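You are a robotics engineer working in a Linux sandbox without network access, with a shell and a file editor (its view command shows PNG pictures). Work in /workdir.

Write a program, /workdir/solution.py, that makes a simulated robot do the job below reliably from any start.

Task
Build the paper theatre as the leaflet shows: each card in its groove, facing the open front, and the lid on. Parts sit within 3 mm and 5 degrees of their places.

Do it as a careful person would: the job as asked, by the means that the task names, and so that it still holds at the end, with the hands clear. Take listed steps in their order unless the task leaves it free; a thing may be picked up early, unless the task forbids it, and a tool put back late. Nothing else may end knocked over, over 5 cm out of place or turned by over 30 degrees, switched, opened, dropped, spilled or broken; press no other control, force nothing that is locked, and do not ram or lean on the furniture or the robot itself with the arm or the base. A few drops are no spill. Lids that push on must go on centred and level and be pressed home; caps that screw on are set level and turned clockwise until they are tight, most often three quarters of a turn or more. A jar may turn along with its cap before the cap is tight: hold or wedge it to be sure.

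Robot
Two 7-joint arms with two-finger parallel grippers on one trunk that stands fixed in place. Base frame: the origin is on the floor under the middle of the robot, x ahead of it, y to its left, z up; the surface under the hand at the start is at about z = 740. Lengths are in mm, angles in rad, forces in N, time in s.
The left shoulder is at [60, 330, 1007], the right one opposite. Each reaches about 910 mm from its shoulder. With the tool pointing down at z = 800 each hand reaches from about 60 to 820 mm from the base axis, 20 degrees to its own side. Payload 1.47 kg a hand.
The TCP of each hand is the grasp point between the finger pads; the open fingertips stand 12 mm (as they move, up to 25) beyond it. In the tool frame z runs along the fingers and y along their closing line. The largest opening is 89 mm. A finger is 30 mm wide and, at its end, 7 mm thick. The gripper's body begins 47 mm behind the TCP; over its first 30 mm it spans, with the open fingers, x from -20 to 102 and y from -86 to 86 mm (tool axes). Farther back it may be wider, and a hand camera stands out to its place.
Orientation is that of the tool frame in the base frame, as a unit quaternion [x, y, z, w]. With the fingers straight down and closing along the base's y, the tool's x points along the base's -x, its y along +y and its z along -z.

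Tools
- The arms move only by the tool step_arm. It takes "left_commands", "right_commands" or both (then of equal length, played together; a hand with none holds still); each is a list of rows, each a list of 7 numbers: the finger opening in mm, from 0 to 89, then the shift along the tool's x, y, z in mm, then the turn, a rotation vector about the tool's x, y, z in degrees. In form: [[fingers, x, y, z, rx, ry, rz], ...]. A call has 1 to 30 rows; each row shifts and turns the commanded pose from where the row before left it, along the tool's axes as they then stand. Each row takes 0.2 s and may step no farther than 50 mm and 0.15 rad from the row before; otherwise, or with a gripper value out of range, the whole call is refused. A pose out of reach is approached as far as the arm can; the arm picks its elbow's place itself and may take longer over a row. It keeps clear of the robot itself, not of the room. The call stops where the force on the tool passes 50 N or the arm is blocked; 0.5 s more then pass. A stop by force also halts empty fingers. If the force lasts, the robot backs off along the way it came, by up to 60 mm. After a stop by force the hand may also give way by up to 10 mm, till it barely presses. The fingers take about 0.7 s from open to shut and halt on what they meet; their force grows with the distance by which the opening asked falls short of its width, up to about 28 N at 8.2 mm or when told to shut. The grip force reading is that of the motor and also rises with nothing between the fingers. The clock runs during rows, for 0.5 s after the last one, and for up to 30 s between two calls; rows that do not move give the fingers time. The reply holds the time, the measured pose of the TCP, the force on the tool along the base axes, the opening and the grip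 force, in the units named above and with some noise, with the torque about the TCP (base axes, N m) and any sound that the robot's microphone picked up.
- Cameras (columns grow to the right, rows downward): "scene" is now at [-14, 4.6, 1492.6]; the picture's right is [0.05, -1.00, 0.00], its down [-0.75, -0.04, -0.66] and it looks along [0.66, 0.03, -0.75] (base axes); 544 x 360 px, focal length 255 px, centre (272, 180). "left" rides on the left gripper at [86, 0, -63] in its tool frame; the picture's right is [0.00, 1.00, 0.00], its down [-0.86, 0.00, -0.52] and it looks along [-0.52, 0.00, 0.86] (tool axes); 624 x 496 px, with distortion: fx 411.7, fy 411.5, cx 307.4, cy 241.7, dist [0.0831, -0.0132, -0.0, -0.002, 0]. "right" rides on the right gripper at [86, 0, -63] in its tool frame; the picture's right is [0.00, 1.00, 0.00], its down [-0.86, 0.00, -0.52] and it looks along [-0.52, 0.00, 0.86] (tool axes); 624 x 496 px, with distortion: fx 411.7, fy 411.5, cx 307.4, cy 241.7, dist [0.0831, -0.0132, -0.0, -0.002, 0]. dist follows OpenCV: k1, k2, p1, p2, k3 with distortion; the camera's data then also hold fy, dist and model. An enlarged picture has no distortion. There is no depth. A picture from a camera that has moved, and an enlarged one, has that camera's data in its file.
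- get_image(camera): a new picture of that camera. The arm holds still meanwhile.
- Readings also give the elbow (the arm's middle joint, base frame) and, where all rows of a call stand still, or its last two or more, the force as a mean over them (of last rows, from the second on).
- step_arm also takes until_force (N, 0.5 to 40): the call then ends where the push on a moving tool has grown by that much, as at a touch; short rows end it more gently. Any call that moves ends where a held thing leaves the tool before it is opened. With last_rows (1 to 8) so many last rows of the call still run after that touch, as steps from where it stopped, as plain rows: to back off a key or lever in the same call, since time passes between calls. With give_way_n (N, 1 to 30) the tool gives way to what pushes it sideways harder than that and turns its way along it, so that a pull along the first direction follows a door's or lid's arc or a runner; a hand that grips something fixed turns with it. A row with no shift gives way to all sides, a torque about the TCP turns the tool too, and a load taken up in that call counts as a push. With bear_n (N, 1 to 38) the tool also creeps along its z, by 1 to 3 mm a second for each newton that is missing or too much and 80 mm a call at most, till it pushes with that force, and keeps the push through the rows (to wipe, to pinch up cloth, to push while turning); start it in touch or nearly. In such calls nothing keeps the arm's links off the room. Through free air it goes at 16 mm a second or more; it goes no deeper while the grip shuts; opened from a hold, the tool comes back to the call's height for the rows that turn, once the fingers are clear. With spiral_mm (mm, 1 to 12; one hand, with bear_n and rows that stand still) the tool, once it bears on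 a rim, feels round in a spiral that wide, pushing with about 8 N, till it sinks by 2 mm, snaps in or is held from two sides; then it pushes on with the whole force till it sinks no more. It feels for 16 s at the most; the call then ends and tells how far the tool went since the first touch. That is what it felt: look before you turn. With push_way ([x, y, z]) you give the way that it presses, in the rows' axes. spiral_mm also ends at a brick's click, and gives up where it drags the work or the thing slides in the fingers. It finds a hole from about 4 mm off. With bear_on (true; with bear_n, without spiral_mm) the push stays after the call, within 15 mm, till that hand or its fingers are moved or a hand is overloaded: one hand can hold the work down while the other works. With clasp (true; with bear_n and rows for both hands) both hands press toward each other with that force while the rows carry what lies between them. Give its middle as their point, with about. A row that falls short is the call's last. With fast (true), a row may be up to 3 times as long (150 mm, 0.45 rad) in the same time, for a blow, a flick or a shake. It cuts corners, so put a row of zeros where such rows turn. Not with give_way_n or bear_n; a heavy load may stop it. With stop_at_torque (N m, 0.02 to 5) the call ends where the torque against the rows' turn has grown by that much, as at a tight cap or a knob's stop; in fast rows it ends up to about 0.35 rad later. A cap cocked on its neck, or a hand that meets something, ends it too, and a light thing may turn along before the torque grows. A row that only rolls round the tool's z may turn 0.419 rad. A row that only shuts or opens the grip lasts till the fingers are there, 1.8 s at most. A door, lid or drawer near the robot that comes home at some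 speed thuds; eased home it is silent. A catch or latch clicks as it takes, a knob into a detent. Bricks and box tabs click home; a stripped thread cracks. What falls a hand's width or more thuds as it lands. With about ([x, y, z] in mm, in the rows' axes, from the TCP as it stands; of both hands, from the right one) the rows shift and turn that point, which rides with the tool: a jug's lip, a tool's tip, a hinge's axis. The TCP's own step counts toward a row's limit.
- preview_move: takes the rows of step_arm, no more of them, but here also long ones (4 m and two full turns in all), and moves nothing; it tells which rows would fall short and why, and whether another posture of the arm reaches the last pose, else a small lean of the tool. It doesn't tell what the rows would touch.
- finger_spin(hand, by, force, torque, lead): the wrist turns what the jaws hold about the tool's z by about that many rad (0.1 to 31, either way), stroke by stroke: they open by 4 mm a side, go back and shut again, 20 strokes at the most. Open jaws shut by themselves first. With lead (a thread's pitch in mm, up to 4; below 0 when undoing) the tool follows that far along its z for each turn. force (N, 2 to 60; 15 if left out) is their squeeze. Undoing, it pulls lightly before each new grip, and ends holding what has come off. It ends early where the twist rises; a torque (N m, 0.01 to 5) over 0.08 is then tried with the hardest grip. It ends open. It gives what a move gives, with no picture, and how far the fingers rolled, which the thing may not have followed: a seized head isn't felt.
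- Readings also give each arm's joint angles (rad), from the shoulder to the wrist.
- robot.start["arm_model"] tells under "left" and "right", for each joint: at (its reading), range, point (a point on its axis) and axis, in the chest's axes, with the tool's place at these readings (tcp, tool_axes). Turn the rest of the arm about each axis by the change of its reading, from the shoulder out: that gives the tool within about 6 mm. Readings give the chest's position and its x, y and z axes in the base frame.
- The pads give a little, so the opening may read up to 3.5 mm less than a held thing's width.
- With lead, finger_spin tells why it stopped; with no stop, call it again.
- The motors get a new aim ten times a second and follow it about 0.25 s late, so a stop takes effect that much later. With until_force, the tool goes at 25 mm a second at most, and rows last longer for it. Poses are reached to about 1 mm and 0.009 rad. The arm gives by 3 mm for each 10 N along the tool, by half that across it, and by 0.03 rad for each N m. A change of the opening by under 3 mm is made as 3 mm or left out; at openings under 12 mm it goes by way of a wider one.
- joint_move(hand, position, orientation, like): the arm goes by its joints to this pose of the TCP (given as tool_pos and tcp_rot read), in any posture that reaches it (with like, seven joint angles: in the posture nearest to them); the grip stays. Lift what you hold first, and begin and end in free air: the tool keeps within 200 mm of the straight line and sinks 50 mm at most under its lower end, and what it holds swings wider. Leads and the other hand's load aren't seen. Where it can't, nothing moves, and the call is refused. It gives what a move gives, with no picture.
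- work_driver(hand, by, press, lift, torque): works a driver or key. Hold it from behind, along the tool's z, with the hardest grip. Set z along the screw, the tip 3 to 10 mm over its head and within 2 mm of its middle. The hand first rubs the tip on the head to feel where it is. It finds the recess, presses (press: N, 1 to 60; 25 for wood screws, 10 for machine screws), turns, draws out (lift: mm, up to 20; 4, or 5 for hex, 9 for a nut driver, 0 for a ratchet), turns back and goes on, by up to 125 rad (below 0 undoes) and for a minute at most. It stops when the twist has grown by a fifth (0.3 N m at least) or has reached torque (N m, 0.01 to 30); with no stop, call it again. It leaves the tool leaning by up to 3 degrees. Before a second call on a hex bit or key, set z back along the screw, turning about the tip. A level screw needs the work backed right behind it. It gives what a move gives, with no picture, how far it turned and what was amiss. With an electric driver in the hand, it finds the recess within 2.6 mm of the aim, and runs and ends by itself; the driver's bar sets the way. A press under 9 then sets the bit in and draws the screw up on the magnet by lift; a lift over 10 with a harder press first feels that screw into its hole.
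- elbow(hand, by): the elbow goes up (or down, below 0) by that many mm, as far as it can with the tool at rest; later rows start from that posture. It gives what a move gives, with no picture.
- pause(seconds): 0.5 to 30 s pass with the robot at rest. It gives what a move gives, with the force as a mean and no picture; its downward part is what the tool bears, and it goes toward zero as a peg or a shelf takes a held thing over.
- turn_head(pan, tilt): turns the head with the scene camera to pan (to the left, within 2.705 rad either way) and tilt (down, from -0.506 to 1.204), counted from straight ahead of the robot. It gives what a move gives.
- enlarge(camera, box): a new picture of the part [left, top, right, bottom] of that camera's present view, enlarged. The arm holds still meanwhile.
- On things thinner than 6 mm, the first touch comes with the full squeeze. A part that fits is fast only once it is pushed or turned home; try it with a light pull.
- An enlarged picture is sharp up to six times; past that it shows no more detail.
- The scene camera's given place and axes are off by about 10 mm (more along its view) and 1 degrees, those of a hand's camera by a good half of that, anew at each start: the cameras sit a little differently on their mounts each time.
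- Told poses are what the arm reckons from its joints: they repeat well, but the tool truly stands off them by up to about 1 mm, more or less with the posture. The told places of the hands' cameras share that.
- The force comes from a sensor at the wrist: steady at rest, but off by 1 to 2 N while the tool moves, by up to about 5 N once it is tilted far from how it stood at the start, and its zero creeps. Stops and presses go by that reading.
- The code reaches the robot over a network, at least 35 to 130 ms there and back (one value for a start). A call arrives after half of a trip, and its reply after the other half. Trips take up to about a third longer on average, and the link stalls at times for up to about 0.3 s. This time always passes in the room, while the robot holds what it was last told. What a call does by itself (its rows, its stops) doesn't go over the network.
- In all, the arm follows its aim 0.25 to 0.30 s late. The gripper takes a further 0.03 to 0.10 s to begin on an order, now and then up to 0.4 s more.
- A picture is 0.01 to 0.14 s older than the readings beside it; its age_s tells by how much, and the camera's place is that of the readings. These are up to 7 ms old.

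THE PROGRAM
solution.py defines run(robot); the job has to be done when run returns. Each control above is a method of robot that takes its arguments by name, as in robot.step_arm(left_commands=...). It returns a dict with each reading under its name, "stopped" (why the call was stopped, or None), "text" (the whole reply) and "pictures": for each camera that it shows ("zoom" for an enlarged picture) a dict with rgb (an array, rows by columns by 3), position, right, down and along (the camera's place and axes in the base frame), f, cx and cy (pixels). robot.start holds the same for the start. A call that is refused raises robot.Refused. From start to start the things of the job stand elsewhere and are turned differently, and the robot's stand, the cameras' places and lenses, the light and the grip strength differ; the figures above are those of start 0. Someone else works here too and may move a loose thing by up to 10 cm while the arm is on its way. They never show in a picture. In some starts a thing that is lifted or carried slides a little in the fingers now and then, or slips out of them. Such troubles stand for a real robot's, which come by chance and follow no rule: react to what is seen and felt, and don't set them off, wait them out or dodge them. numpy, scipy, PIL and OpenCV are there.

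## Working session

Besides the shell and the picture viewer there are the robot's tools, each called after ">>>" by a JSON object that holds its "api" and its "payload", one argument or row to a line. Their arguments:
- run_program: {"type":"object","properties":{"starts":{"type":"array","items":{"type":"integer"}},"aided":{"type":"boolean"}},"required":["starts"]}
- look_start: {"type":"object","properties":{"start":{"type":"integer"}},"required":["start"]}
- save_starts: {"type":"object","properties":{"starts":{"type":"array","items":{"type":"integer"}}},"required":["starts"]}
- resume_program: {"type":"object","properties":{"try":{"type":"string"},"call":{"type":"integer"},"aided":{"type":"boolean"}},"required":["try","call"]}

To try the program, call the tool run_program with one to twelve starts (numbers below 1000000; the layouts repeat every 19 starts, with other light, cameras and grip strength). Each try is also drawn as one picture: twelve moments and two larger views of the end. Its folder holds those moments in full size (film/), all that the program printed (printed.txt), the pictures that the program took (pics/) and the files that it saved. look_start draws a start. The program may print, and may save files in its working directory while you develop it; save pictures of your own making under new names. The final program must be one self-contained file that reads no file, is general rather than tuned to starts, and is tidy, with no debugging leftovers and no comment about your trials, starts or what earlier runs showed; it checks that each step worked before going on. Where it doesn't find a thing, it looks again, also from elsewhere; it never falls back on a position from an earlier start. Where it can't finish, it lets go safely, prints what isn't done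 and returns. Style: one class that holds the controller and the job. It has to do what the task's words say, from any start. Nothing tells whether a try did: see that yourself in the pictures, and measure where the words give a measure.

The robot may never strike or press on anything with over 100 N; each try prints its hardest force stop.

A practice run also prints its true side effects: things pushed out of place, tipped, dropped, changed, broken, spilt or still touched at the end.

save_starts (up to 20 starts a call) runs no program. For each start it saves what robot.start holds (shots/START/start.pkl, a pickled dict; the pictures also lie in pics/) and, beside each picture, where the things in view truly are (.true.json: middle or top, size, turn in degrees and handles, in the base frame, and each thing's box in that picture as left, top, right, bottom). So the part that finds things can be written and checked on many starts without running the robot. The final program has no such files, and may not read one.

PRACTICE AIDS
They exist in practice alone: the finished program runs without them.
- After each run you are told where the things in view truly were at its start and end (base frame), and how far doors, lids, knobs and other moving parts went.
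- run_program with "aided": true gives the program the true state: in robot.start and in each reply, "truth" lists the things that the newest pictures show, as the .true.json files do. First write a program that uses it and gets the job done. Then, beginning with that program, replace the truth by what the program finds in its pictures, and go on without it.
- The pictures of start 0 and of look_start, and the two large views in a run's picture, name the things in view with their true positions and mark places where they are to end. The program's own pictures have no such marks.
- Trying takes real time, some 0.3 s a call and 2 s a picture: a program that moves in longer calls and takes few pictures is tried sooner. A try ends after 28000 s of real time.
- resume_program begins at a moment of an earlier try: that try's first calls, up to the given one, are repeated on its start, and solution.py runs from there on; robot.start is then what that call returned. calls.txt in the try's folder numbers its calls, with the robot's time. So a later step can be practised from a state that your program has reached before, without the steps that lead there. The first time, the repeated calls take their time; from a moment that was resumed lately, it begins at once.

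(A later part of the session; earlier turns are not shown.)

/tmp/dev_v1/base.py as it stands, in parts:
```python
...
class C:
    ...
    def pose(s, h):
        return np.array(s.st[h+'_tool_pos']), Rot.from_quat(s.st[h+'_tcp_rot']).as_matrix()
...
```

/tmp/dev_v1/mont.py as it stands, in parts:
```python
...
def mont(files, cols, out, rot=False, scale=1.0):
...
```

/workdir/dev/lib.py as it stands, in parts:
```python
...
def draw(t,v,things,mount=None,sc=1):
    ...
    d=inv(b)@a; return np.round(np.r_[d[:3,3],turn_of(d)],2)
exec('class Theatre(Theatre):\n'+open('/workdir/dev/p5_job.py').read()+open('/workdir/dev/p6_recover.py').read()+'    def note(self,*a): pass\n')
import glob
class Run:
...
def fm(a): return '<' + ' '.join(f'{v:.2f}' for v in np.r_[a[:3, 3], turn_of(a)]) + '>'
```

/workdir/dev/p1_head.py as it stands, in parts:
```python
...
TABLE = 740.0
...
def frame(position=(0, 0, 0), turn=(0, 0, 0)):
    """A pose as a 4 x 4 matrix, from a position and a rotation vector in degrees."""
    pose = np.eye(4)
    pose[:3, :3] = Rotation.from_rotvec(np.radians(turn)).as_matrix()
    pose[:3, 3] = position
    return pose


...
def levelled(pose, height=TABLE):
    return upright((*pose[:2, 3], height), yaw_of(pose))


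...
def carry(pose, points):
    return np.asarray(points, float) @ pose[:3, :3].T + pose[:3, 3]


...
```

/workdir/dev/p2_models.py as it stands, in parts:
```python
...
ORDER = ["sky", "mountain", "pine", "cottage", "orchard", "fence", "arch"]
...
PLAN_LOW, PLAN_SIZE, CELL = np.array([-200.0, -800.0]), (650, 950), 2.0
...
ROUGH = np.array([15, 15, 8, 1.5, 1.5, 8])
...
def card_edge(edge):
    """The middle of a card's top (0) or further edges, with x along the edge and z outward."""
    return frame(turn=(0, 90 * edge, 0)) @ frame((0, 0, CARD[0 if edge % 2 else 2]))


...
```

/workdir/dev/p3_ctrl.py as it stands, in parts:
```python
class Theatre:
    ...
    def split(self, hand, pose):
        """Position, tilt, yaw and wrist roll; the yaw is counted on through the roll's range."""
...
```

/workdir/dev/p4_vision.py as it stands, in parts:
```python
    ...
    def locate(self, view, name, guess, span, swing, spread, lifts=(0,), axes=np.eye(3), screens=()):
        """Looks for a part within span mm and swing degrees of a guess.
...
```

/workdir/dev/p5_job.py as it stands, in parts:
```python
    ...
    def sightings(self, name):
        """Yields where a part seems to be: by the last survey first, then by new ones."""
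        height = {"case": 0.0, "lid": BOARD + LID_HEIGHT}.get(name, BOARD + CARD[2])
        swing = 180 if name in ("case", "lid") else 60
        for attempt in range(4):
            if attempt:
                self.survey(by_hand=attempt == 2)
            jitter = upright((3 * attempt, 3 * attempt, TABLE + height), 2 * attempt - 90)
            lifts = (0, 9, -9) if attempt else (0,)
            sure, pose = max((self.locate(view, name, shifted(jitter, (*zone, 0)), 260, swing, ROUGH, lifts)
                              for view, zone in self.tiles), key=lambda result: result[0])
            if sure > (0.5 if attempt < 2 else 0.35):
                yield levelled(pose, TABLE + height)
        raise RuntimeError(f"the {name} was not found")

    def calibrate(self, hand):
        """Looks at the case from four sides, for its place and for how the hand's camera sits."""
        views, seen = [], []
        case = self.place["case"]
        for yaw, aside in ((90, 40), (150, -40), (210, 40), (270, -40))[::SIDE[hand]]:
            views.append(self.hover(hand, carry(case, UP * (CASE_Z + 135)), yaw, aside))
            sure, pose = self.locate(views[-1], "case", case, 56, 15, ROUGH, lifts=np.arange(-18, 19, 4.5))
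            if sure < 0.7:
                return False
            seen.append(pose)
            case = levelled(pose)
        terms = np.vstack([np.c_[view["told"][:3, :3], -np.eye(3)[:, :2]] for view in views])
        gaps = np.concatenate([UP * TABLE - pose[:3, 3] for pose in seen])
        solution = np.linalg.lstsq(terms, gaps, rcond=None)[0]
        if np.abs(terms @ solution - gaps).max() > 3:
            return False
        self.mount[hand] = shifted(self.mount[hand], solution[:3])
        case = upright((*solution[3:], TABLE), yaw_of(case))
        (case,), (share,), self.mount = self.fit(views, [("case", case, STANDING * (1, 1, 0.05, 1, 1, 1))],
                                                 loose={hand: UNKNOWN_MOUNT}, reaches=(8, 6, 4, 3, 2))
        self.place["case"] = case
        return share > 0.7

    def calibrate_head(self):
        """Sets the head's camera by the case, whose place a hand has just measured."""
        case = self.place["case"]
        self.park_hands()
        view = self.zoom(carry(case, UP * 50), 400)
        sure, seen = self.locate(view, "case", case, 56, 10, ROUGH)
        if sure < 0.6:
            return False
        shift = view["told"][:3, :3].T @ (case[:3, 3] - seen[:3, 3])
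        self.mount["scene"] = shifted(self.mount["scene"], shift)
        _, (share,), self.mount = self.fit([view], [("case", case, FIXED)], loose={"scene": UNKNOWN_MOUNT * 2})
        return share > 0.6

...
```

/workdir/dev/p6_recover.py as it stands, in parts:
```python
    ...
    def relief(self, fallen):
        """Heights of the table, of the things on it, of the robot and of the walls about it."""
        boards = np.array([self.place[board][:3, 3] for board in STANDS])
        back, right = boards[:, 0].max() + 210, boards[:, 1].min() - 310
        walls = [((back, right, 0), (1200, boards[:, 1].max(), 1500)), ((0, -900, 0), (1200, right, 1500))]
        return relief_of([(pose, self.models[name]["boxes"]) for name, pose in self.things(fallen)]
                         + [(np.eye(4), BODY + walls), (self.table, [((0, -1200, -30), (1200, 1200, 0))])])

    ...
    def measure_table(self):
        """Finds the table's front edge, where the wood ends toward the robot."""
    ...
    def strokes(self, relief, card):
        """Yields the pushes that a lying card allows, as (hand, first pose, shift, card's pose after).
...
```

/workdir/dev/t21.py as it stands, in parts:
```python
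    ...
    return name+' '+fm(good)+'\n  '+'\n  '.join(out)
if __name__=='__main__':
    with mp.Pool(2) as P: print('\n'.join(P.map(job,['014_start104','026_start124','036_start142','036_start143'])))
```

>>> {"api": "run_program", "payload": {
  "starts": [150,151,152,153,154,155,156,157,158,159,160,161]
}}

```text
start 150: the program ran to its end; ended at 411 s after 199 calls; force stops 0; side effects: none; picture: runs/038_start150/film.png
truly, at the start (base frame, mm): theatre case middle [626.0, 99.0, 791.0], turned 125.0 degrees; sky card middle [708.0, -260.0, 791.0], turned -92.0 degrees; mountain card middle [564.0, 303.0, 791.0], turned -88.0 degrees; pine card middle [640.0, 445.0, 791.0], turned -88.0 degrees; cottage card middle [613.0, -262.0, 791.0], turned -92.0 degrees; orchard card middle [485.0, 441.0, 791.0], turned -88.0 degrees; fence card middle [662.0, -124.0, 791.0], turned -92.0 degrees; arch card middle [722.0, 307.0, 791.0], turned -88.0 degrees; theatre lid middle [518.0, -130.0, 763.0], turned -92.0 degrees; paper theatre parts board middle [603.0, 374.0, 749.0], turned -88.0 degrees
truly, at the end (base frame, mm): theatre case middle [440.0, 48.0, 791.0], turned -90.0 degrees; sky card middle [482.0, 49.0, 797.0], turned -89.0 degrees; mountain card middle [467.0, 48.0, 797.0], turned -90.0 degrees; pine card middle [452.0, 48.0, 797.0], turned -90.0 degrees; cottage card middle [437.0, 48.0, 797.0], turned -90.0 degrees; orchard card middle [422.0, 48.0, 797.0], turned -90.0 degrees; fence card middle [407.0, 48.0, 797.0], turned -90.0 degrees; arch card middle [392.0, 48.0, 797.0], turned -90.0 degrees; theatre lid middle [441.0, 48.0, 852.0], turned -90.0 degrees; paper theatre parts board middle [603.0, 374.0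, 749.0], turned -88.0 degrees; paper theatre parts board middle [596.0, -187.0, 749.0], turned -92.0 degrees
The theatre is built.

start 151: the program ran to its end; ended at 392 s after 198 calls; force stops 0; side effects: none; picture: runs/038_start151/film.png
truly, at the start (base frame, mm): theatre case middle [621.0, 55.0, 791.0], turned 66.0 degrees; sky card middle [686.0, -332.0, 791.0], turned -104.0 degrees; mountain card middle [577.0, 270.0, 791.0], turned -90.0 degrees; pine card middle [657.0, 410.0, 791.0], turned -90.0 degrees; cottage card middle [593.0, -314.0, 791.0], turned -104.0 degrees; orchard card middle [502.0, 410.0, 791.0], turned -90.0 degrees; fence card middle [671.0, -189.0, 791.0], turned -104.0 degrees; arch card middle [735.0, 270.0, 791.0], turned -90.0 degrees; theatre lid middle [529.0, -164.0, 763.0], turned -104.0 degrees; paper theatre parts board middle [593.0, -237.0, 749.0], turned -104.0 degrees
truly, at the end (base frame, mm): theatre case middle [450.0, 30.0, 791.0], turned -90.0 degrees; sky card middle [492.0, 30.0, 797.0], turned -90.0 degrees; mountain card middle [477.0, 30.0, 797.0], turned -90.0 degrees; pine card middle [462.0, 30.0, 797.0], turned -90.0 degrees; cottage card middle [447.0, 31.0, 797.0], turned -91.0 degrees; orchard card middle [432.0, 30.0, 797.0], turned -90.0 degrees; fence card middle [417.0, 30.0, 797.0], turned -90.0 degrees; arch card middle [402.0, 31.0, 797.0], turned -91.0 degrees; theatre lid middle [451.0, 30.0, 852.0], turned -90.0 degrees; paper theatre parts board middle [619.0, 340.0, 749.0], turned -90.0 degrees; paper theatre parts board middle [593.0, -236.0, 749.0], turned -104.0 degrees
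The theatre is built.

start 152: the program ran to its end; ended at 408 s after 198 calls; force stops 0; side effects: none; picture: runs/038_start152/film.png
truly, at the start (base frame, mm): theatre case middle [691.0, 49.0, 791.0], turned -29.0 degrees; sky card middle [714.0, -336.0, 791.0], turned -97.0 degrees; mountain card middle [607.0, 250.0, 791.0], turned -97.0 degrees; pine card middle [704.0, 379.0, 791.0], turned -97.0 degrees; cottage card middle [619.0, -330.0, 791.0], turned -97.0 degrees; orchard card middle [550.0, 398.0, 791.0], turned -97.0 degrees; fence card middle [680.0, -196.0, 791.0], turned -97.0 degrees; arch card middle [764.0, 231.0, 791.0], turned -97.0 degrees; theatre lid middle [536.0, -189.0, 763.0], turned -97.0 degrees
truly, at the end (base frame, mm): theatre case middle [450.0, 31.0, 791.0], turned -90.0 degrees; sky card middle [492.0, 31.0, 797.0], turned -90.0 degrees; mountain card middle [477.0, 31.0, 797.0], turned -90.0 degrees; pine card middle [462.0, 30.0, 797.0], turned -90.0 degrees; cottage card middle [446.0, 31.0, 797.0], turned -90.0 degrees; orchard card middle [432.0, 31.0, 797.0], turned -90.0 degrees; fence card middle [417.0, 31.0, 797.0], turned -90.0 degrees; arch card middle [402.0, 32.0, 797.0], turned -90.0 degrees; theatre lid middle [450.0, 31.0, 852.0], turned -90.0 degrees; paper theatre parts board middle [657.0, 315.0, 749.0], turned -97.0 degrees; paper theatre parts board middle [609.0, -253.0, 749.0], turned -97.0 degrees
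The theatre is built.

start 153: the program ran to its end; ended at 389 s after 197 calls; force stops 0; side effects: none; picture: runs/038_start153/film.png
truly, at the start (base frame, mm): theatre case middle [598.0, 101.0, 791.0], turned -139.0 degrees; sky card middle [670.0, -292.0, 791.0], turned -90.0 degrees; mountain card middle [576.0, 284.0, 791.0], turned -84.0 degrees; pine card middle [642.0, 431.0, 791.0], turned -84.0 degrees; cottage card middle [575.0, -296.0, 791.0], turned -90.0 degrees; orchard card middle [488.0, 416.0, 791.0], turned -84.0 degrees; fence card middle [621.0, -157.0, 791.0], turned -90.0 degrees; arch card middle [734.0, 300.0, 791.0], turned -84.0 degrees; theatre lid middle [478.0, -165.0, 763.0], turned -90.0 degrees
truly, at the end (base frame, mm): theatre case middle [450.0, 30.0, 791.0], turned -91.0 degrees; sky card middle [492.0, 30.0, 797.0], turned -91.0 degrees; mountain card middle [477.0, 30.0, 797.0], turned -91.0 degrees; pine card middle [462.0, 30.0, 797.0], turned -91.0 degrees; cottage card middle [447.0, 31.0, 797.0], turned -91.0 degrees; orchard card middle [432.0, 30.0, 797.0], turned -91.0 degrees; fence card middle [417.0, 30.0, 797.0], turned -91.0 degrees; arch card middle [402.0, 31.0, 797.0], turned -91.0 degrees; theatre lid middle [451.0, 31.0, 852.0], turned -91.0 degrees; paper theatre parts board middle [611.0, 358.0, 749.0], turned -84.0 degrees; paper theatre parts board middle [557.0, -221.0, 749.0], turned -90.0 degrees
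The theatre is built.

start 154: the program ran to its end; ended at 405 s after 198 calls; force stops 0; side effects: none; picture: runs/038_start154/film.png
truly, at the start (base frame, mm): theatre case middle [648.0, 136.0, 791.0], turned -84.0 degrees; sky card middle [747.0, -169.0, 791.0], turned -81.0 degrees; mountain card middle [609.0, 393.0, 791.0], turned -83.0 degrees; pine card middle [672.0, 542.0, 791.0], turned -83.0 degrees; cottage card middle [654.0, -188.0, 791.0], turned -81.0 degrees; orchard card middle [518.0, 524.0, 791.0], turned -83.0 degrees; fence card middle [678.0, -43.0, 791.0], turned -81.0 degrees; arch card middle [766.0, 412.0, 791.0], turned -83.0 degrees; theatre lid middle [550.0, -82.0, 763.0], turned -173.0 degrees; paper theatre parts board middle [624.0, -117.0, 749.0], turned -81.0 degrees
truly, at the end (base frame, mm): theatre case middle [401.0, 81.0, 791.0], turned -91.0 degrees; sky card middle [443.0, 80.0, 797.0], turned -91.0 degrees; mountain card middle [428.0, 80.0, 797.0], turned -91.0 degrees; pine card middle [413.0, 81.0, 797.0], turned -91.0 degrees; cottage card middle [398.0, 81.0, 797.0], turned -91.0 degrees; orchard card middle [383.0, 81.0, 797.0], turned -91.0 degrees; fence card middle [368.0, 81.0, 797.0], turned -91.0 degrees; arch card middle [352.0, 81.0, 797.0], turned -91.0 degrees; theatre lid middle [401.0, 81.0, 852.0], turned -91.0 degrees; paper theatre parts board middle [642.0, 468.0, 749.0], turned -83.0 degrees
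The theatre is built.

start 155: the program ran to its end; ended at 387 s after 198 calls; force stops 0; side effects: none; picture: runs/038_start155/film.png
truly, at the start (base frame, mm): theatre case middle [615.0, 78.0, 791.0], turned -67.0 degrees; sky card middle [676.0, -262.0, 791.0], turned -92.0 degrees; mountain card middle [579.0, 294.0, 791.0], turned -88.0 degrees; pine card middle [654.0, 437.0, 791.0], turned -88.0 degrees; cottage card middle [581.0, -263.0, 791.0], turned -92.0 degrees; orchard card middle [499.0, 431.0, 791.0], turned -88.0 degrees; fence card middle [631.0, -125.0, 791.0], turned -92.0 degrees; arch card middle [737.0, 300.0, 791.0], turned -88.0 degrees; theatre lid middle [487.0, -129.0, 763.0], turned -92.0 degrees; paper theatre parts board middle [618.0, 366.0, 749.0], turned -88.0 degrees; paper theatre parts board middle [565.0, -188.0, 749.0], turned -92.0 degrees
truly, at the end (base frame, mm): theatre case middle [449.0, 60.0, 791.0], turned -90.0 degrees; sky card middle [490.0, 60.0, 797.0], turned -90.0 degrees; mountain card middle [476.0, 59.0, 797.0], turned -90.0 degrees; pine card middle [461.0, 60.0, 797.0], turned -90.0 degrees; cottage card middle [446.0, 60.0, 797.0], turned -89.0 degrees; orchard card middle [431.0, 59.0, 797.0], turned -90.0 degrees; fence card middle [416.0, 59.0, 797.0], turned -90.0 degrees; arch card middle [401.0, 60.0, 797.0], turned -90.0 degrees; theatre lid middle [449.0, 60.0, 852.0], turned -90.0 degrees; paper theatre parts board middle [618.0, 366.0, 749.0], turned -88.0 degrees; paper theatre parts board middle [565.0, -188.0, 749.0], turned -92.0 degrees
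The theatre is built.

start 156: the program ran to its end; ended at 294 s after 117 calls; force stops 0; side effects: none; picture: runs/038_start156/film.png
truly, at the start (base frame, mm): theatre case middle [640.0, 72.0, 791.0], turned 116.0 degrees; sky card middle [693.0, -284.0, 791.0], turned -97.0 degrees; mountain card middle [571.0, 312.0, 791.0], turned -92.0 degrees; pine card middle [657.0, 449.0, 791.0], turned -92.0 degrees; cottage card middle [598.0, -277.0, 791.0], turned -97.0 degrees; orchard card middle [502.0, 456.0, 791.0], turned -92.0 degrees; fence card middle [660.0, -144.0, 791.0], turned -97.0 degrees; arch card middle [729.0, 306.0, 791.0], turned -92.0 degrees; theatre lid middle [516.0, -136.0, 763.0], turned -97.0 degrees
truly, at the end (base frame, mm): theatre case middle [441.0, 40.0, 791.0], turned -90.0 degrees; sky card middle [693.0, -284.0, 791.0], turned -97.0 degrees; mountain card middle [571.0, 312.0, 791.0], turned -92.0 degrees; pine card middle [657.0, 449.0, 791.0], turned -92.0 degrees; cottage card middle [598.0, -277.0, 791.0], turned -97.0 degrees; orchard card middle [502.0, 456.0, 791.0], turned -92.0 degrees; fence card middle [660.0, -144.0, 791.0], turned -97.0 degrees; arch card middle [729.0, 306.0, 791.0], turned -92.0 degrees; theatre lid middle [516.0, -136.0, 763.0], turned -97.0 degrees; paper theatre parts board middle [616.0, 381.0, 749.0], turned -92.0 degrees; paper theatre parts board middle [589.0, -200.0, 749.0], turned -97.0 degrees
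Given up, as the case could not be set out. Not in place: sky, mountain, pine, cottage, orchard, fence, arch, lid.

start 157: the program ran to its end; ended at 419 s after 201 calls; force stops 0; side effects: none; picture: runs/038_start157/film.png
truly, at the start (base frame, mm): theatre case middle [712.0, 101.0, 791.0], turned 119.0 degrees; sky card middle [825.0, -277.0, 791.0], turned -83.0 degrees; mountain card middle [660.0, 320.0, 791.0], turned -93.0 degrees; pine card middle [747.0, 455.0, 791.0], turned -93.0 degrees; cottage card middle [732.0, -294.0, 791.0], turned -83.0 degrees; orchard card middle [592.0, 464.0, 791.0], turned -93.0 degrees; fence card middle [758.0, -149.0, 791.0], turned -83.0 degrees; arch card middle [818.0, 311.0, 791.0], turned -93.0 degrees; theatre lid middle [617.0, -178.0, 763.0], turned -83.0 degrees; paper theatre parts board middle [703.0, -222.0, 749.0], turned -83.0 degrees
truly, at the end (base frame, mm): theatre case middle [449.0, 31.0, 791.0], turned -91.0 degrees; sky card middle [490.0, 30.0, 797.0], turned -90.0 degrees; mountain card middle [476.0, 30.0, 797.0], turned -91.0 degrees; pine card middle [460.0, 30.0, 797.0], turned -90.0 degrees; cottage card middle [446.0, 30.0, 797.0], turned -91.0 degrees; orchard card middle [430.0, 31.0, 797.0], turned -90.0 degrees; fence card middle [415.0, 30.0, 797.0], turned -91.0 degrees; arch card middle [400.0, 31.0, 797.0], turned -91.0 degrees; theatre lid middle [449.0, 31.0, 852.0], turned -91.0 degrees; paper theatre parts board middle [703.0, 387.0, 749.0], turned -93.0 degrees; paper theatre parts board middle [702.0, -223.0, 749.0], turned -82.0 degrees
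The theatre is built.

start 158: the program ran to its end; ended at 390 s after 197 calls; force stops 0; side effects: none; picture: runs/038_start158/film.png
truly, at the start (base frame, mm): theatre case middle [608.0, 122.0, 791.0], turned 88.0 degrees; sky card middle [705.0, -291.0, 791.0], turned -90.0 degrees; mountain card middle [563.0, 312.0, 791.0], turned -90.0 degrees; pine card middle [642.0, 453.0, 791.0], turned -90.0 degrees; cottage card middle [610.0, -296.0, 791.0], turned -90.0 degrees; orchard card middle [487.0, 452.0, 791.0], turned -90.0 degrees; fence card middle [656.0, -156.0, 791.0], turned -90.0 degrees; arch card middle [721.0, 313.0, 791.0], turned -90.0 degrees; theatre lid middle [512.0, -166.0, 763.0], turned -90.0 degrees
truly, at the end (base frame, mm): theatre case middle [449.0, 30.0, 791.0], turned -90.0 degrees; sky card middle [491.0, 30.0, 797.0], turned -90.0 degrees; mountain card middle [476.0, 30.0, 797.0], turned -90.0 degrees; pine card middle [461.0, 31.0, 797.0], turned -90.0 degrees; cottage card middle [445.0, 31.0, 797.0], turned -90.0 degrees; orchard card middle [430.0, 30.0, 797.0], turned -90.0 degrees; fence card middle [416.0, 29.0, 797.0], turned -90.0 degrees; arch card middle [401.0, 30.0, 797.0], turned -90.0 degrees; theatre lid middle [449.0, 31.0, 852.0], turned -90.0 degrees; paper theatre parts board middle [604.0, 382.0, 749.0], turned -90.0 degrees; paper theatre parts board middle [592.0, -221.0, 749.0], turned -90.0 degrees
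The theatre is built.

start 159: the program ran to its end; ended at 391 s after 198 calls; force stops 0; side effects: none; picture: runs/038_start159/film.png
truly, at the start (base frame, mm): theatre case middle [649.0, 111.0, 791.0], turned -41.0 degrees; sky card middle [712.0, -306.0, 791.0], turned -101.0 degrees; mountain card middle [615.0, 307.0, 791.0], turned -91.0 degrees; pine card middle [698.0, 445.0, 791.0], turned -91.0 degrees; cottage card middle [618.0, -292.0, 791.0], turned -101.0 degrees; orchard card middle [543.0, 448.0, 791.0], turned -91.0 degrees; fence card middle [690.0, -164.0, 791.0], turned -101.0 degrees; arch card middle [773.0, 304.0, 791.0], turned -91.0 degrees; theatre lid middle [547.0, -146.0, 763.0], turned -101.0 degrees; paper theatre parts board middle [614.0, -215.0, 749.0], turned -101.0 degrees; paper theatre parts board middle [658.0, 376.0, 749.0], turned -91.0 degrees
truly, at the end (base frame, mm): theatre case middle [440.0, 31.0, 791.0], turned -90.0 degrees; sky card middle [482.0, 31.0, 797.0], turned -90.0 degrees; mountain card middle [467.0, 31.0, 797.0], turned -90.0 degrees; pine card middle [452.0, 31.0, 797.0], turned -90.0 degrees; cottage card middle [436.0, 31.0, 797.0], turned -90.0 degrees; orchard card middle [422.0, 31.0, 797.0], turned -90.0 degrees; fence card middle [407.0, 31.0, 797.0], turned -90.0 degrees; arch card middle [392.0, 31.0, 797.0], turned -90.0 degrees; theatre lid middle [440.0, 31.0, 852.0], turned -90.0 degrees; paper theatre parts board middle [658.0, 376.0, 749.0], turned -91.0 degrees; paper theatre parts board middle [615.0, -215.0, 749.0], turned -101.0 degrees
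The theatre is built.

start 160: the program ran to its end; ended at 405 s after 202 calls; force stops 0; side effects: none; picture: runs/038_start160/film.png
truly, at the start (base frame, mm): theatre case middle [589.0, 114.0, 791.0], turned -29.0 degrees; sky card middle [700.0, -297.0, 791.0], turned -97.0 degrees; mountain card middle [560.0, 286.0, 791.0], turned -88.0 degrees; pine card middle [634.0, 429.0, 791.0], turned -88.0 degrees; cottage card middle [605.0, -289.0, 791.0], turned -97.0 degrees; orchard card middle [480.0, 423.0, 791.0], turned -88.0 degrees; fence card middle [668.0, -156.0, 791.0], turned -97.0 degrees; arch card middle [718.0, 292.0, 791.0], turned -88.0 degrees; theatre lid middle [524.0, -148.0, 763.0], turned -97.0 degrees; paper theatre parts board middle [596.0, -213.0, 749.0], turned -97.0 degrees; paper theatre parts board middle [599.0, 358.0, 749.0], turned -88.0 degrees
truly, at the end (base frame, mm): theatre case middle [449.0, 38.0, 791.0], turned -90.0 degrees; sky card middle [491.0, 39.0, 797.0], turned -89.0 degrees; mountain card middle [476.0, 39.0, 797.0], turned -89.0 degrees; pine card middle [461.0, 38.0, 797.0], turned -90.0 degrees; cottage card middle [446.0, 39.0, 797.0], turned -90.0 degrees; orchard card middle [431.0, 38.0, 797.0], turned -90.0 degrees; fence card middle [416.0, 38.0, 797.0], turned -89.0 degrees; arch card middle [401.0, 38.0, 797.0], turned -90.0 degrees; theatre lid middle [449.0, 39.0, 852.0], turned -90.0 degrees; paper theatre parts board middle [599.0, 358.0, 749.0], turned -88.0 degrees; paper theatre parts board middle [596.0, -213.0, 749.0], turned -97.0 degrees
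The theatre is built.

start 161: the program ran to its end; ended at 167 s after 78 calls; force stops 0; side effects: none; picture: runs/038_start161/film.png
truly, at the start (base frame, mm): theatre case middle [650.0, 60.0, 791.0], turned 3.0 degrees; sky card middle [702.0, -240.0, 791.0], turned -68.0 degrees; mountain card middle [561.0, 268.0, 791.0], turned -80.0 degrees; pine card middle [615.0, 419.0, 791.0], turned -80.0 degrees; cottage card middle [616.0, -280.0, 791.0], turned -68.0 degrees; orchard card middle [463.0, 392.0, 791.0], turned -80.0 degrees; fence card middle [606.0, -133.0, 791.0], turned -68.0 degrees; arch card middle [717.0, 295.0, 791.0], turned -80.0 degrees; theatre lid middle [468.0, -212.0, 763.0], turned -64.0 degrees; paper theatre parts board middle [571.0, -217.0, 749.0], turned -68.0 degrees; paper theatre parts board middle [589.0, 344.0, 749.0], turned -80.0 degrees
truly, at the end (base frame, mm): theatre case middle [450.0, 28.0, 791.0], turned -90.0 degrees; sky card middle [746.0, -222.0, 750.0], turned -68.0 degrees; mountain card middle [561.0, 268.0, 791.0], turned -80.0 degrees; pine card middle [615.0, 419.0, 791.0], turned -80.0 degrees; cottage card middle [616.0, -280.0, 791.0], turned -68.0 degrees; orchard card middle [463.0, 392.0, 791.0], turned -80.0 degrees; fence card middle [605.0, -134.0, 791.0], turned -68.0 degrees; arch card middle [717.0, 295.0, 791.0], turned -80.0 degrees; theatre lid middle [468.0, -212.0, 763.0], turned -64.0 degrees; paper theatre parts board middle [589.0, 344.0, 749.0], turned -80.0 degrees; paper theatre parts board middle [570.0, -218.0, 749.0], turned -68.0 degrees
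Trying again, as the sky slipped out of the fingers.
Given up, as no way was found to get at the sky card. Not in place: sky, mountain, pine, cottage, orchard, fence, arch, lid.
```

```bash
cd /workdir/dev; grep -v "standing\| lid " /workdir/runs/038_start156/log.txt | cut -c1-150 | sed -n 1,45p; echo; tail -22 /workdir/runs/038_start161/log.txt | cut -c1-260
```

```text
11.4 #9 locate view1:scene case -> [0.30 <593.77 172.77 747.84 -1.26 -0.24 -67.67>]
11.4 #9 locate view2:scene case -> [0.98 <630.59 52.73 739.49 0.52 0.84 115.80>]
11.4 #9 locate view3:scene case -> [0.35 <511.69 -126.26 742.10 0.42 1.12 172.52>]
23.2 #11 locate view4:left case -> [0.92 <642.58 78.56 735.21 0.24 -0.57 115.87>]
27.7 #13 locate view5:left case -> [0.94 <635.95 77.39 734.72 0.85 -0.11 115.90>]
31.8 #15 locate view6:left case -> [0.92 <633.64 71.32 735.26 0.60 0.67 115.90>]
35.9 #17 locate view7:left case -> [0.98 <637.54 65.84 734.47 -0.07 0.87 115.96>]
42.9 #19 locate view8:scene case -> [0.99 <630.23 52.74 739.70 0.47 0.83 115.81>]
51.9 #23 grip left 0.00 -> 5.90
66.3 #27 grip left 34.00 -> 33.90
74.3 #30 locate view10:left case -> [0.96 <439.86 51.94 739.53 -0.00 0.09 -90.57>]
78.2 #32 locate view11:left case -> [0.92 <439.56 51.72 739.90 -0.07 -0.02 -90.48>]
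82.2 #34 locate view12:left case -> [0.91 <440.37 51.95 740.05 -0.01 0.05 -90.60>]
86.3 #36 locate view13:left case -> [0.97 <439.91 51.80 739.47 -0.16 0.01 -90.55>]
101.5 #41 locate view14:right case -> [0.69 <439.07 52.92 758.85 -0.03 0.33 -90.57>]
106.8 #45 locate view15:scene case -> [0.25 <451.97 276.43 740.00 -1.58 -0.54 86.78>]
106.8 #45 locate view16:scene case -> [0.83 <439.93 53.05 740.14 -0.19 0.27 -90.56>]
106.8 #45 locate view17:scene case -> [0.43 <455.37 -123.83 731.83 -0.68 1.02 82.38>]
118.2 #47 locate view18:left case -> [0.96 <440.06 52.13 739.52 -0.12 0.13 -90.30>]
122.4 #49 locate view19:left case -> [0.93 <440.06 51.97 740.08 -0.12 -0.00 -90.22>]
126.3 #51 locate view20:left case -> [0.89 <440.00 51.92 740.03 0.04 -0.04 -90.32>]
130.3 #53 locate view21:left case -> [0.98 <439.93 51.52 740.02 -0.10 -0.09 -90.31>]
137.3 #55 locate view22:scene case -> [0.86 <439.69 52.97 740.54 -0.20 0.29 -90.54>]
148.5 #59 grip left 0.00 -> 5.90
155.9 #62 grip left 34.00 -> 33.90
163.7 #65 locate view24:left case -> [0.96 <440.18 40.75 739.88 -0.03 0.07 -90.39>]
167.7 #67 locate view25:left case -> [0.93 <440.16 40.38 740.09 -0.05 -0.05 -90.33>]
171.6 #69 locate view26:left case -> [0.90 <440.18 40.87 740.31 0.14 0.10 -90.47>]
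175.5 #71 locate view27:left case -> [0.97 <439.88 40.59 739.86 -0.18 0.10 -90.36>]
186.4 #74 locate view28:right case -> [0.70 <439.05 41.75 758.91 -0.03 0.29 -90.62>]
191.6 #78 locate view29:scene case -> [0.23 <451.00 276.83 737.55 -1.00 -0.45 87.31>]
191.6 #78 locate view30:scene case -> [0.42 <441.02 36.40 738.57 1.11 1.34 -89.21>]
191.6 #78 locate view31:scene case -> [0.38 <455.32 -92.72 733.97 -1.26 -0.17 172.75>]
191.6 #81 locate view32:scene case -> [0.26 <450.50 276.18 738.17 -1.15 -0.28 87.23>]
191.6 #81 locate view33:scene case -> [0.82 <440.51 40.78 739.54 0.08 -0.00 -90.39>]
191.6 #81 locate view34:scene case -> [0.51 <456.59 -125.02 731.16 -0.89 0.84 82.58>]
221.3 #83 locate view35:left case -> [0.96 <439.92 40.76 739.89 -0.10 0.15 -90.53>]
224.7 #85 locate view36:left case -> [0.93 <439.97 40.73 740.06 -0.06 -0.05 -90.47>]
228.0 #87 locate view37:left case -> [0.89 <440.41 40.78 740.23 0.12 0.00 -90.55>]
231.4 #89 locate view38:left case -> [0.98 <440.09 40.33 739.66 -0.07 -0.03 -90.47>]
241.1 #93 locate view39:scene case -> [0.84 <440.19 40.52 739.86 -0.09 0.01 -90.41>]
252.2 #97 grip left 0.00 -> 5.90
   STOP #99 step_arm: stopped in row 6 (left hand): the force on the tool changed by as much as w F [0.6, -0.5, -2.1] [0.2, 0.0, 0.3] T [0.14, 0.04, -
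260.5 #101 grip left 34.00 -> 33.90
268.5 #104 locate view41:left case -> [0.96 <441.06 40.91 739.73 -0.06 0.10 -90.19>]

107.9 #50 locate view19:scene standing sky -> [0.00 <640.00 420.00 791.00 0.00 0.00 -90.00>]
107.9 #50 locate view20:scene standing sky -> [0.00 <640.00 80.00 791.00 0.00 0.00 -90.00>]
107.9 #50 locate view21:scene standing sky -> [0.89 <704.36 -241.38 788.24 1.55 -1.26 -68.32>]
107.9 #50 locate view19:scene standing sky -> [0.00 <640.00 420.00 791.00 0.00 0.00 -90.00>]
107.9 #50 locate view20:scene standing sky -> [0.00 <640.00 80.00 791.00 0.00 0.00 -90.00>]
107.9 #50 locate view21:scene standing sky -> [0.89 <704.36 -241.38 788.24 1.55 -1.26 -68.32>]
117.7 #52 locate view22:right standing sky -> [0.96 <700.96 -239.23 790.91 1.53 -1.06 -68.24>]
123.5 #55 grip right 0.00 -> 1.50
   STOP #57 step_arm: stopped in row 4 (right hand): the held thing left the tool; the commanded  F [0.4, 0.0, 0.2] [-0.1, 0.0, 0.6] T [0.0, 0.06, 0.0] [0.0, -0.02, 0.0] gap 88.8 0.0
130.9 #60 locate view23:scene case -> [0.84 <448.83 29.09 740.02 0.02 -0.06 -90.11>]
130.9 #60 seated sky [0.85 0.00] <-0.00 41.99 56.97 -0.03 0.01 0.00>
130.9 #60 card_is_seated sky -> False
130.9 #61 locate view24:scene case -> [0.81 <448.76 29.17 739.89 0.02 -0.03 -90.06>]
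130.9 #62 locate view25:scene lid -> [1.00 <466.84 -211.81 757.99 0.03 0.01 -64.59>]
130.9 #63 locate view26:scene big set -> [0.93 <591.41 344.64 739.86 -0.43 0.48 -79.81>]
130.9 #64 locate view27:scene small set -> [0.71 <571.41 -217.64 739.81 -0.12 0.17 -67.91>]
147.6 #70 search_views -> [0.97 <745.75 -221.13 750.03 64.64 95.63 77.04>]
147.6 #70 refined [1.00 0.99 0.50 0.93] [<0.41 0.10 0.01 -0.00 -0.00 0.05> <-0.67 0.24 -0.18 0.03 0.01 -0.08> <-9.78 -0.04 0.01 0.00 -0.01 0.21> <-2.95 -1.95 -0.30 -0.00 -0.09 0.14>]
147.6 #70 find_fallen sky -> <745.75 -221.13 750.03 64.64 95.63 77.04>
147.6 #70 grasp None
162.3 #76 measure_table -> None
real 221
```

```bash
cd /workdir/dev; python3 - <<'E'
from lib import *
R=Run('038_start156'); v=R(14); t=R.t; case=t.place['case']; print(fm(case))
ims=[]
for lifts in (np.arange(-18,19,4.5),np.arange(-27,28,4.5),(-4.5,0,4.5,9),(18,22,27,31)):
    s,p=t.locate(v,'case',case,56,15,ROUGH,lifts); print(s,fm(p))
    ims.append(draw(t,v,[('case',p)]))
mont(ims[:2],2,'m.png',scale=1)
E
grep -h "right case\|left case" /workdir/runs/03[68]_*/log.txt | awk '{z=$10; s=substr($7,2); if ((z>750||z<730||s<0.85)) print $4,s,z}' | tr '\n' ';'
```

```text
<439.88 51.87 740.00 -0.09 -0.06 -90.28>
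0.6940639269406392 <439.07 52.92 758.85 -0.03 0.33 -90.57>
0.9726027397260274 <439.37 54.30 768.61 -0.50 0.21 -90.82>
0.3941292184129637 <445.02 35.97 750.03 0.37 -1.11 -90.55>
0.9726027397260274 <439.37 54.30 768.61 -0.50 0.21 -90.82>
view4:left 0.86 728.94;view5:left 0.99 728.91;view6:left 0.95 729.05;view7:left 0.98 729.13;view14:right 0.98 753.93;view15:right 0.97 754.22;view16:right 0.96 753.94;view17:right 0.97 754.37;view7:left 0.04 747.85;view8:left 0.04 742.11;view9:left 0.15 741.35;view10:left 0.18 740.52;view11:right 0.13 739.34;view12:right 0.41 743.23;view13:right 0.09 741.46;view14:right 0.09 742.12;view14:right 1.00 729.14;view15:right 1.00 728.55;view16:right 0.98 728.85;view17:right 1.00 729.19;view4:left 0.99 729.75;view5:left 0.96 729.51;view6:left 0.97 729.44;view7:left 0.97 729.36;view14:right 0.98 728.26;view15:right 0.97 727.76;view16:right 0.97 728.11;view17:right 0.98 728.22;view14:right 0.98 729.24;view15:right 0.98 729.56;view16:right 0.96 729.35;view17:right 1.00 729.51;view14:right 0.69 758.85;view28:right 0.70 758.91;view45:right 0.70 758.60;
```

View /workdir/dev/m.png

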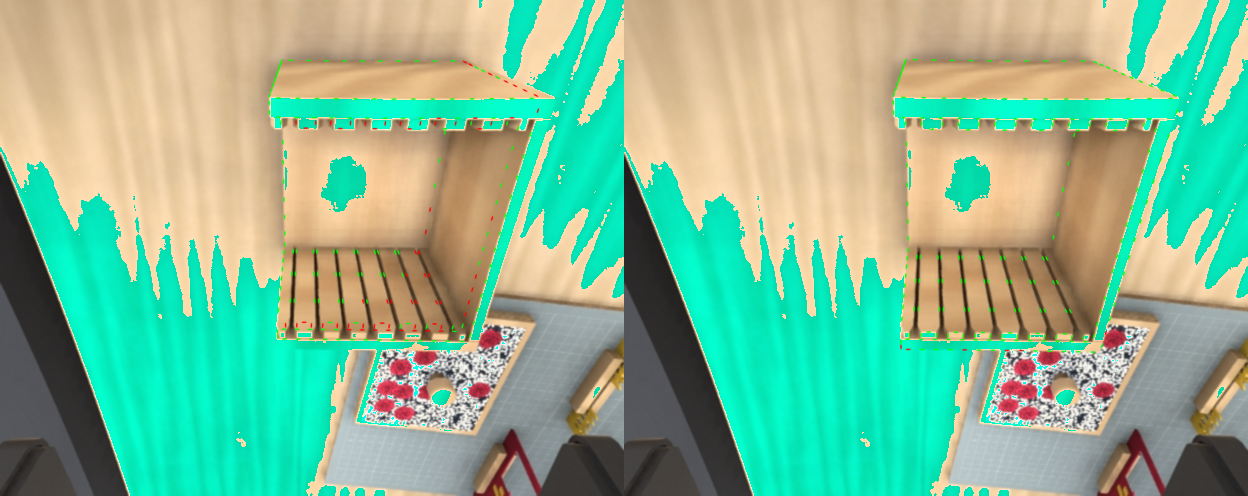

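```bash
cd /workdir/dev; python3 - <<'E'
def sub(f,a,b):
    s=open(f).read(); assert s.count(a)==1,(f,a,s.count(a)); open(f,'w').write(s.replace(a,b))
sub('p5_job.py','''        views, seen = [], []
        case = self.place["case"]
''','''        views, seen = [], []
        case, lifts = self.place["case"], np.arange(-45, 46, 4.5)
''')
sub('p5_job.py','''ROUGH, lifts=np.arange(-18, 19, 4.5))''','''ROUGH, lifts)''')
sub('p5_job.py','''            seen.append(pose)
            case = levelled(pose)
''','''            seen.append(pose)
            case, lifts = levelled(pose), pose[2, 3] - TABLE + np.arange(-9, 10, 4.5)
''')
sub('p5_job.py','''            lifts = (0, 9, -9) if attempt else (0,)
''','''            lifts = np.arange(-attempt, attempt + 1) * 12
''')
sub('p5_job.py','''        sure, seen = self.locate(view, "case", case, 56, 10, ROUGH)
''','''        sure, seen = self.locate(view, "case", case, 56, 10, ROUGH, lifts=range(-36, 37, 9))
''')
E
for f in x*.py; do echo "-- $f: $(grep -c . $f) $(grep -o -E "scoop\(.*\)" $f | head -2 | tr '\n' ' ' | cut -c1-160)"; done; cd ../runs; grep -l " arc " */log.txt; for f in $(grep -l " arc " */log.txt); do echo $f; grep -E "down|push|arc|up|shut|STOP" $f | cut -c1-120 | head -8; done
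```

```text
-- x1.py: 14 
-- x10.py: 27 
-- x11.py: 4 
-- x12.py: 17 
-- x13.py: 31 
-- x14.py: 2 
-- x2.py: 35 
-- x3.py: 6 
-- x4.py: 19 
-- x5.py: 5 scoop(t, 'left', (333, 281), -90, 90, 1, 36) 
-- x6.py: 15 
-- x7.py: 21 
-- x8.py: 34 
-- x9.py: 16 
020_start101/log.txt
021_start101/log.txt
020_start101/log.txt
   STOP #7 step_arm: stopped in row 10 (left hand): the force on the tool changed by as much as  F [0.2, 0.3, -0.3] [-0.
385.7 #9 down [0.42 -7.76 1.76] [-0.30 0.70 2.00]
386.9 #10  push [0.21 -3.06 1.86] [-2.40 -0.10 4.40]
392.0 #11 arc [-0.39 30.67 58.39] [-0.20 0.50 -0.50]
394.9 #14 up [-0.19 60.17 67.29] [-0.30 0.40 -0.40]
397.0 #17 shut [-0.40 0.50 -0.40]
021_start101/log.txt
   STOP #7 step_arm: stopped in row 9 (left hand): the force on the tool changed by as much as w F [0.2, 0.1, -0.2] [-0.
385.8 #9 down [0.60 -8.10 0.47] [-0.60 0.40 2.00]
389.5 #10  push [0.35 34.76 0.58] [-2.50 -0.40 3.40]
394.5 #11 arc [0.10 68.02 57.60] [-0.30 0.40 -0.70]
397.4 #14 up [0.40 98.92 65.70] [-0.40 0.50 -0.70]
399.5 #17 shut [-0.50 0.40 -0.50]
```

```bash
cd /workdir/dev; cat x4.py x5.py x6.py x7.py; python3 - <<'E'
from lib import *
ims=[]
for n in ('020_start101','021_start101'):
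    R=Run(n); print(len(R.log))
    ims+=[cv2.resize(R(i)['rgb'][:,:,::-1],(624,496)) for i in range(len(R.log))[-6:]]
mont(ims,6,'m.png',scale=0.4)
E
```

```text
def _run(robot):
    t = resumed(robot, '014_start101', 22)
    for hh in SIDE: t.unfold(hh)
    h = 'right'
    y = -421
    for force, step, tilt in ((1.5, 5, (0, 0, 0)), (10, 5, (0, 0, 0)), (4, 1.5, (0, 0, 0)), (4, 5, (0, 25, 0)), (4, 5, (25, 0, 0))):
        t.note('PRESS', force, step, tilt)
        touch(t, h, 283, y - 15, 180, 0.0, force, tilt); slide(t, h, (0, 30, 0), force, step); up(t, h)
        t.look(h); tr = true(t, 'sky'); t.note(tr); y = tr['centre'][1] if tr else y
    t.park(h); h = 'left'
    t.note('PUSH narrow side')
    touch(t, h, 378 - 45 - 22, 281, 180, 60.0, 2); slide(t, h, (47, 0, 0), 2, 5); up(t, h); t.look(h); t.note(true(t, 'pine'))
    t.note('PUSH outer face')
    touch(t, h, 282, 451 - 60 - 15, 180, 0.0, 2); slide(t, h, (0, 48, 0), 2, 5); up(t, h); t.look(h); t.note(true(t, 'mountain'))
    t.note('PUSH in window, no bear')
    touch(t, h, 281, 151, 180, 0.0, 0); slide(t, h, (0, 80, 0), 0, 5); up(t, h); t.look(h); t.note(true(t, 'orchard'))
    t.park(h)
    t.state = robot.turn_head(pan=0.9, tilt=1.0); t.look('scene')
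    t.state = robot.turn_head(pan=-0.9, tilt=1.0); t.look('scene')

def _run(robot):
    t = resumed(robot, '014_start101', 22)
    for hh in SIDE: t.unfold(hh)
    scoop(t, 'left', (333, 281), -90, 90, 1, 36)
    t.note(true(t, 'pine'))

def _run(robot):
    t = resumed(robot, '014_start101', 22)
    for hh in SIDE: t.unfold(hh)
    h = 'left'; gap = 40.0; t.opening[h] = gap; tip = 23.7; flip = 1
    x, y = 333, 281
    for t0, fw, rise, step in ((2.5, 10, 10, 5), (0, 10, 10, 5), (6, 10, 10, 5), (2.5, 6, 12, 10)):
        E = upright((x, y, 740), -90)
        def at(y, z, tilt): return E @ frame((0, y, z), (tilt, 0, 0)) @ pointing_down((0, gap / 2, tip), 180 * flip)
        P = lambda: carry(inv(E) @ t.tool(h), (0, gap / 2 * (1 if flip else -1), tip))
        push = 34 if x == 333 else 1.5
        t.travel(h, at(-10, 12, t0)); t.move(h, at(-10, -6, t0), step=1.5, until=3); z0 = P()[2]
        t.move(h, at(-10, z0 - 2, t0)); t.aim[h] = at(-10, z0 - 2, t0); t.note('pressed', t0, z0, P(), t.state[h + '_wrist_force'])
        t.move(h, at(push, z0 - 2, t0), at(push + fw + 2, z0 + rise, t0), step=step); t.note('risen', P(), t.state[h + '_wrist_force'])
        t.look(h); t.note(true(t, 'pine'))
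        t.move(h, at(push - 15, z0 + 40, t0)); t.look(h); tr = true(t, 'pine'); t.note(tr); x = tr['centre'][0] - 45; y = tr['centre'][1]

def _run(robot):
    t = resumed(robot, '014_start101', 22)
    for hh in SIDE: t.unfold(hh)
    h = 'left'
    c = upright((282, 451, 740), 90)
    c = push(t, h, c, 0, 170); t.note(c, true(t, 'mountain'))
    c = push(t, h, c, 3, 150, 150, op=80); t.note(c, true(t, 'mountain'))
    c = push(t, h, c, 1, 150, -150, op=80); t.note(c, true(t, 'mountain'))
    c = push(t, h, c, 3, 100, -110, op=80); t.note(c, true(t, 'mountain'))
    c = push(t, h, c, 1, 100, 110, op=80); t.note(c, true(t, 'mountain'))
    t.park(h)
    for x in (170, 300):
      for y in (580, 650):
        for down in (0, 20):
          for swing in (0, 30):
            for roll in (90, -90):
                pose = turned(frame((x - 35, y, 745), (0, 90 + down, 0)) @ frame(turn=(0, 0, roll)), (0, 0, swing))
                rows = t.rows(h, [shifted(pose, UP * 200), pose], 400)
                r = robot.preview_move(left_commands=[[float(v) for v in row] for row in rows[:30]])
                t.note(x, y, down, swing, roll, len(rows), r['text'][:230].replace('\n', ' '))
    t.note(list(r))
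7
7
```

View /workdir/dev/m.png

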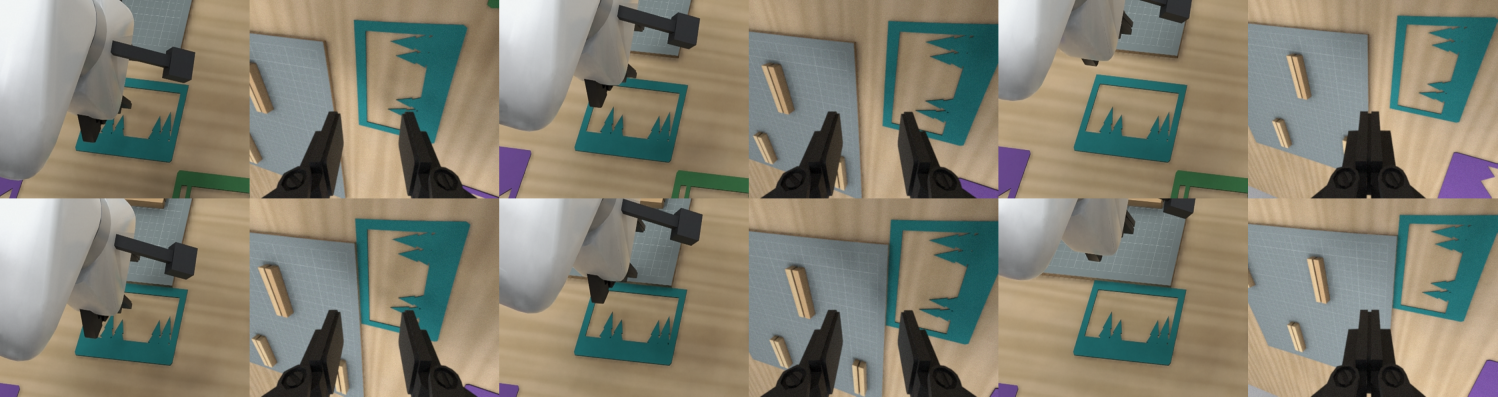

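```bash
cd /workdir/dev; cat > cases.py <<'E'
from lib import *
import re, multiprocessing as mp, sys
def parse(s):
    w=[float(x) for x in s[s.rindex('<')+1:s.rindex('>')].split()]; return frame(w[:3],w[3:])
def load(run):
    """the last fallen card of a run"""
    R=Run(run); t=R.t; L=open(R.dir+'/log.txt').read().splitlines()
    l=[x for x in L if ' find_fallen ' in x and '<' in x][-1]; name=l.split()[3]; p=parse(l)
    hands=[i for i in range(len(R.log)) if R.log[i]['hand']!='scene']
    vs=[R(i) for i in hands[-2:]]; place=dict(t.place); it=iter(vs)
    t.hover=lambda *a,**k: next(it); t.measure_table(); t.place=place
    t.waiting=ORDER[ORDER.index(name):]
    t.edge_places=np.array([550,600]+([-50,0,50] if t.table[0,3]>250 else []))
    return R,t,name,p,R(hands[-4])
def plan_picture(t,name,p,extra=(),n=130):
    rel=t.relief(name); c=((p[:2,3]-PLAN_LOW)/CELL).astype(int); k=496/(2*n)
    h=np.pad(rel[0],n)[c[0]:c[0]+2*n,c[1]:c[1]+2*n]-TABLE
    im=cv2.resize(cv2.applyColorMap(np.clip(np.sqrt(np.maximum(h,0))*24,0,255).astype(np.uint8),cv2.COLORMAP_VIRIDIS),None,fx=k,fy=k,interpolation=0)
    px=lambda q:np.round((((q[...,:2]-PLAN_LOW)/CELL-c+n+.5)*k)[...,::-1]).astype(np.int32)
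    for q in [p,*extra]: cv2.polylines(im,[px(carry(q,[(60,0,45),(-60,0,45),(-60,0,-45),(60,0,-45)]))],True,(0,0,255),1)
    for *_,af in t.strokes(rel,p): cv2.circle(im,tuple(px(af[:3,3]).tolist()),2,(255,255,255),-1)
    return cv2.copyMakeBorder(im[::-1,::-1],0,0,0,128,0)
if __name__=='__main__':
    ims=[]
    for run in sys.argv[1:]:
        R,t,name,p,v=load(run); print(run,name,fm(p),fm(t.table),[round(carry(p@card_edge(e),(0,0,0))[2]-TABLE,1) for e in range(4)])
        ims+=[plan_picture(t,name,p),v['rgb'][:,:,::-1]]
    mont(ims[::2]+ims[1::2],len(ims)//2,'m.png',scale=0.65)
E
python3 cases.py 038_start161 036_start140 036_start141 036_start144
```

```text
038_start161 sky <745.75 -221.13 750.03 64.64 95.63 77.04> <198.50 0.00 740.00 0.00 0.00 0.15> [np.float64(0.5), np.float64(10.0), np.float64(19.6), np.float64(10.1)]
036_start140 cottage <538.12 -224.20 757.41 77.01 59.62 73.60> <220.00 0.00 740.00 0.00 0.00 0.00> [np.float64(18.6), np.float64(27.5), np.float64(16.3), np.float64(7.3)]
036_start141 mountain <514.49 282.94 752.86 76.51 -74.16 -63.12> <200.32 0.00 740.00 0.00 0.00 -0.17> [np.float64(6.0), np.float64(13.3), np.float64(19.7), np.float64(12.4)]
036_start144 mountain <495.74 225.12 746.64 67.06 72.20 71.92> <199.00 0.00 740.00 0.00 0.00 0.00> [np.float64(6.7), np.float64(6.3), np.float64(6.6), np.float64(7.0)]
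```

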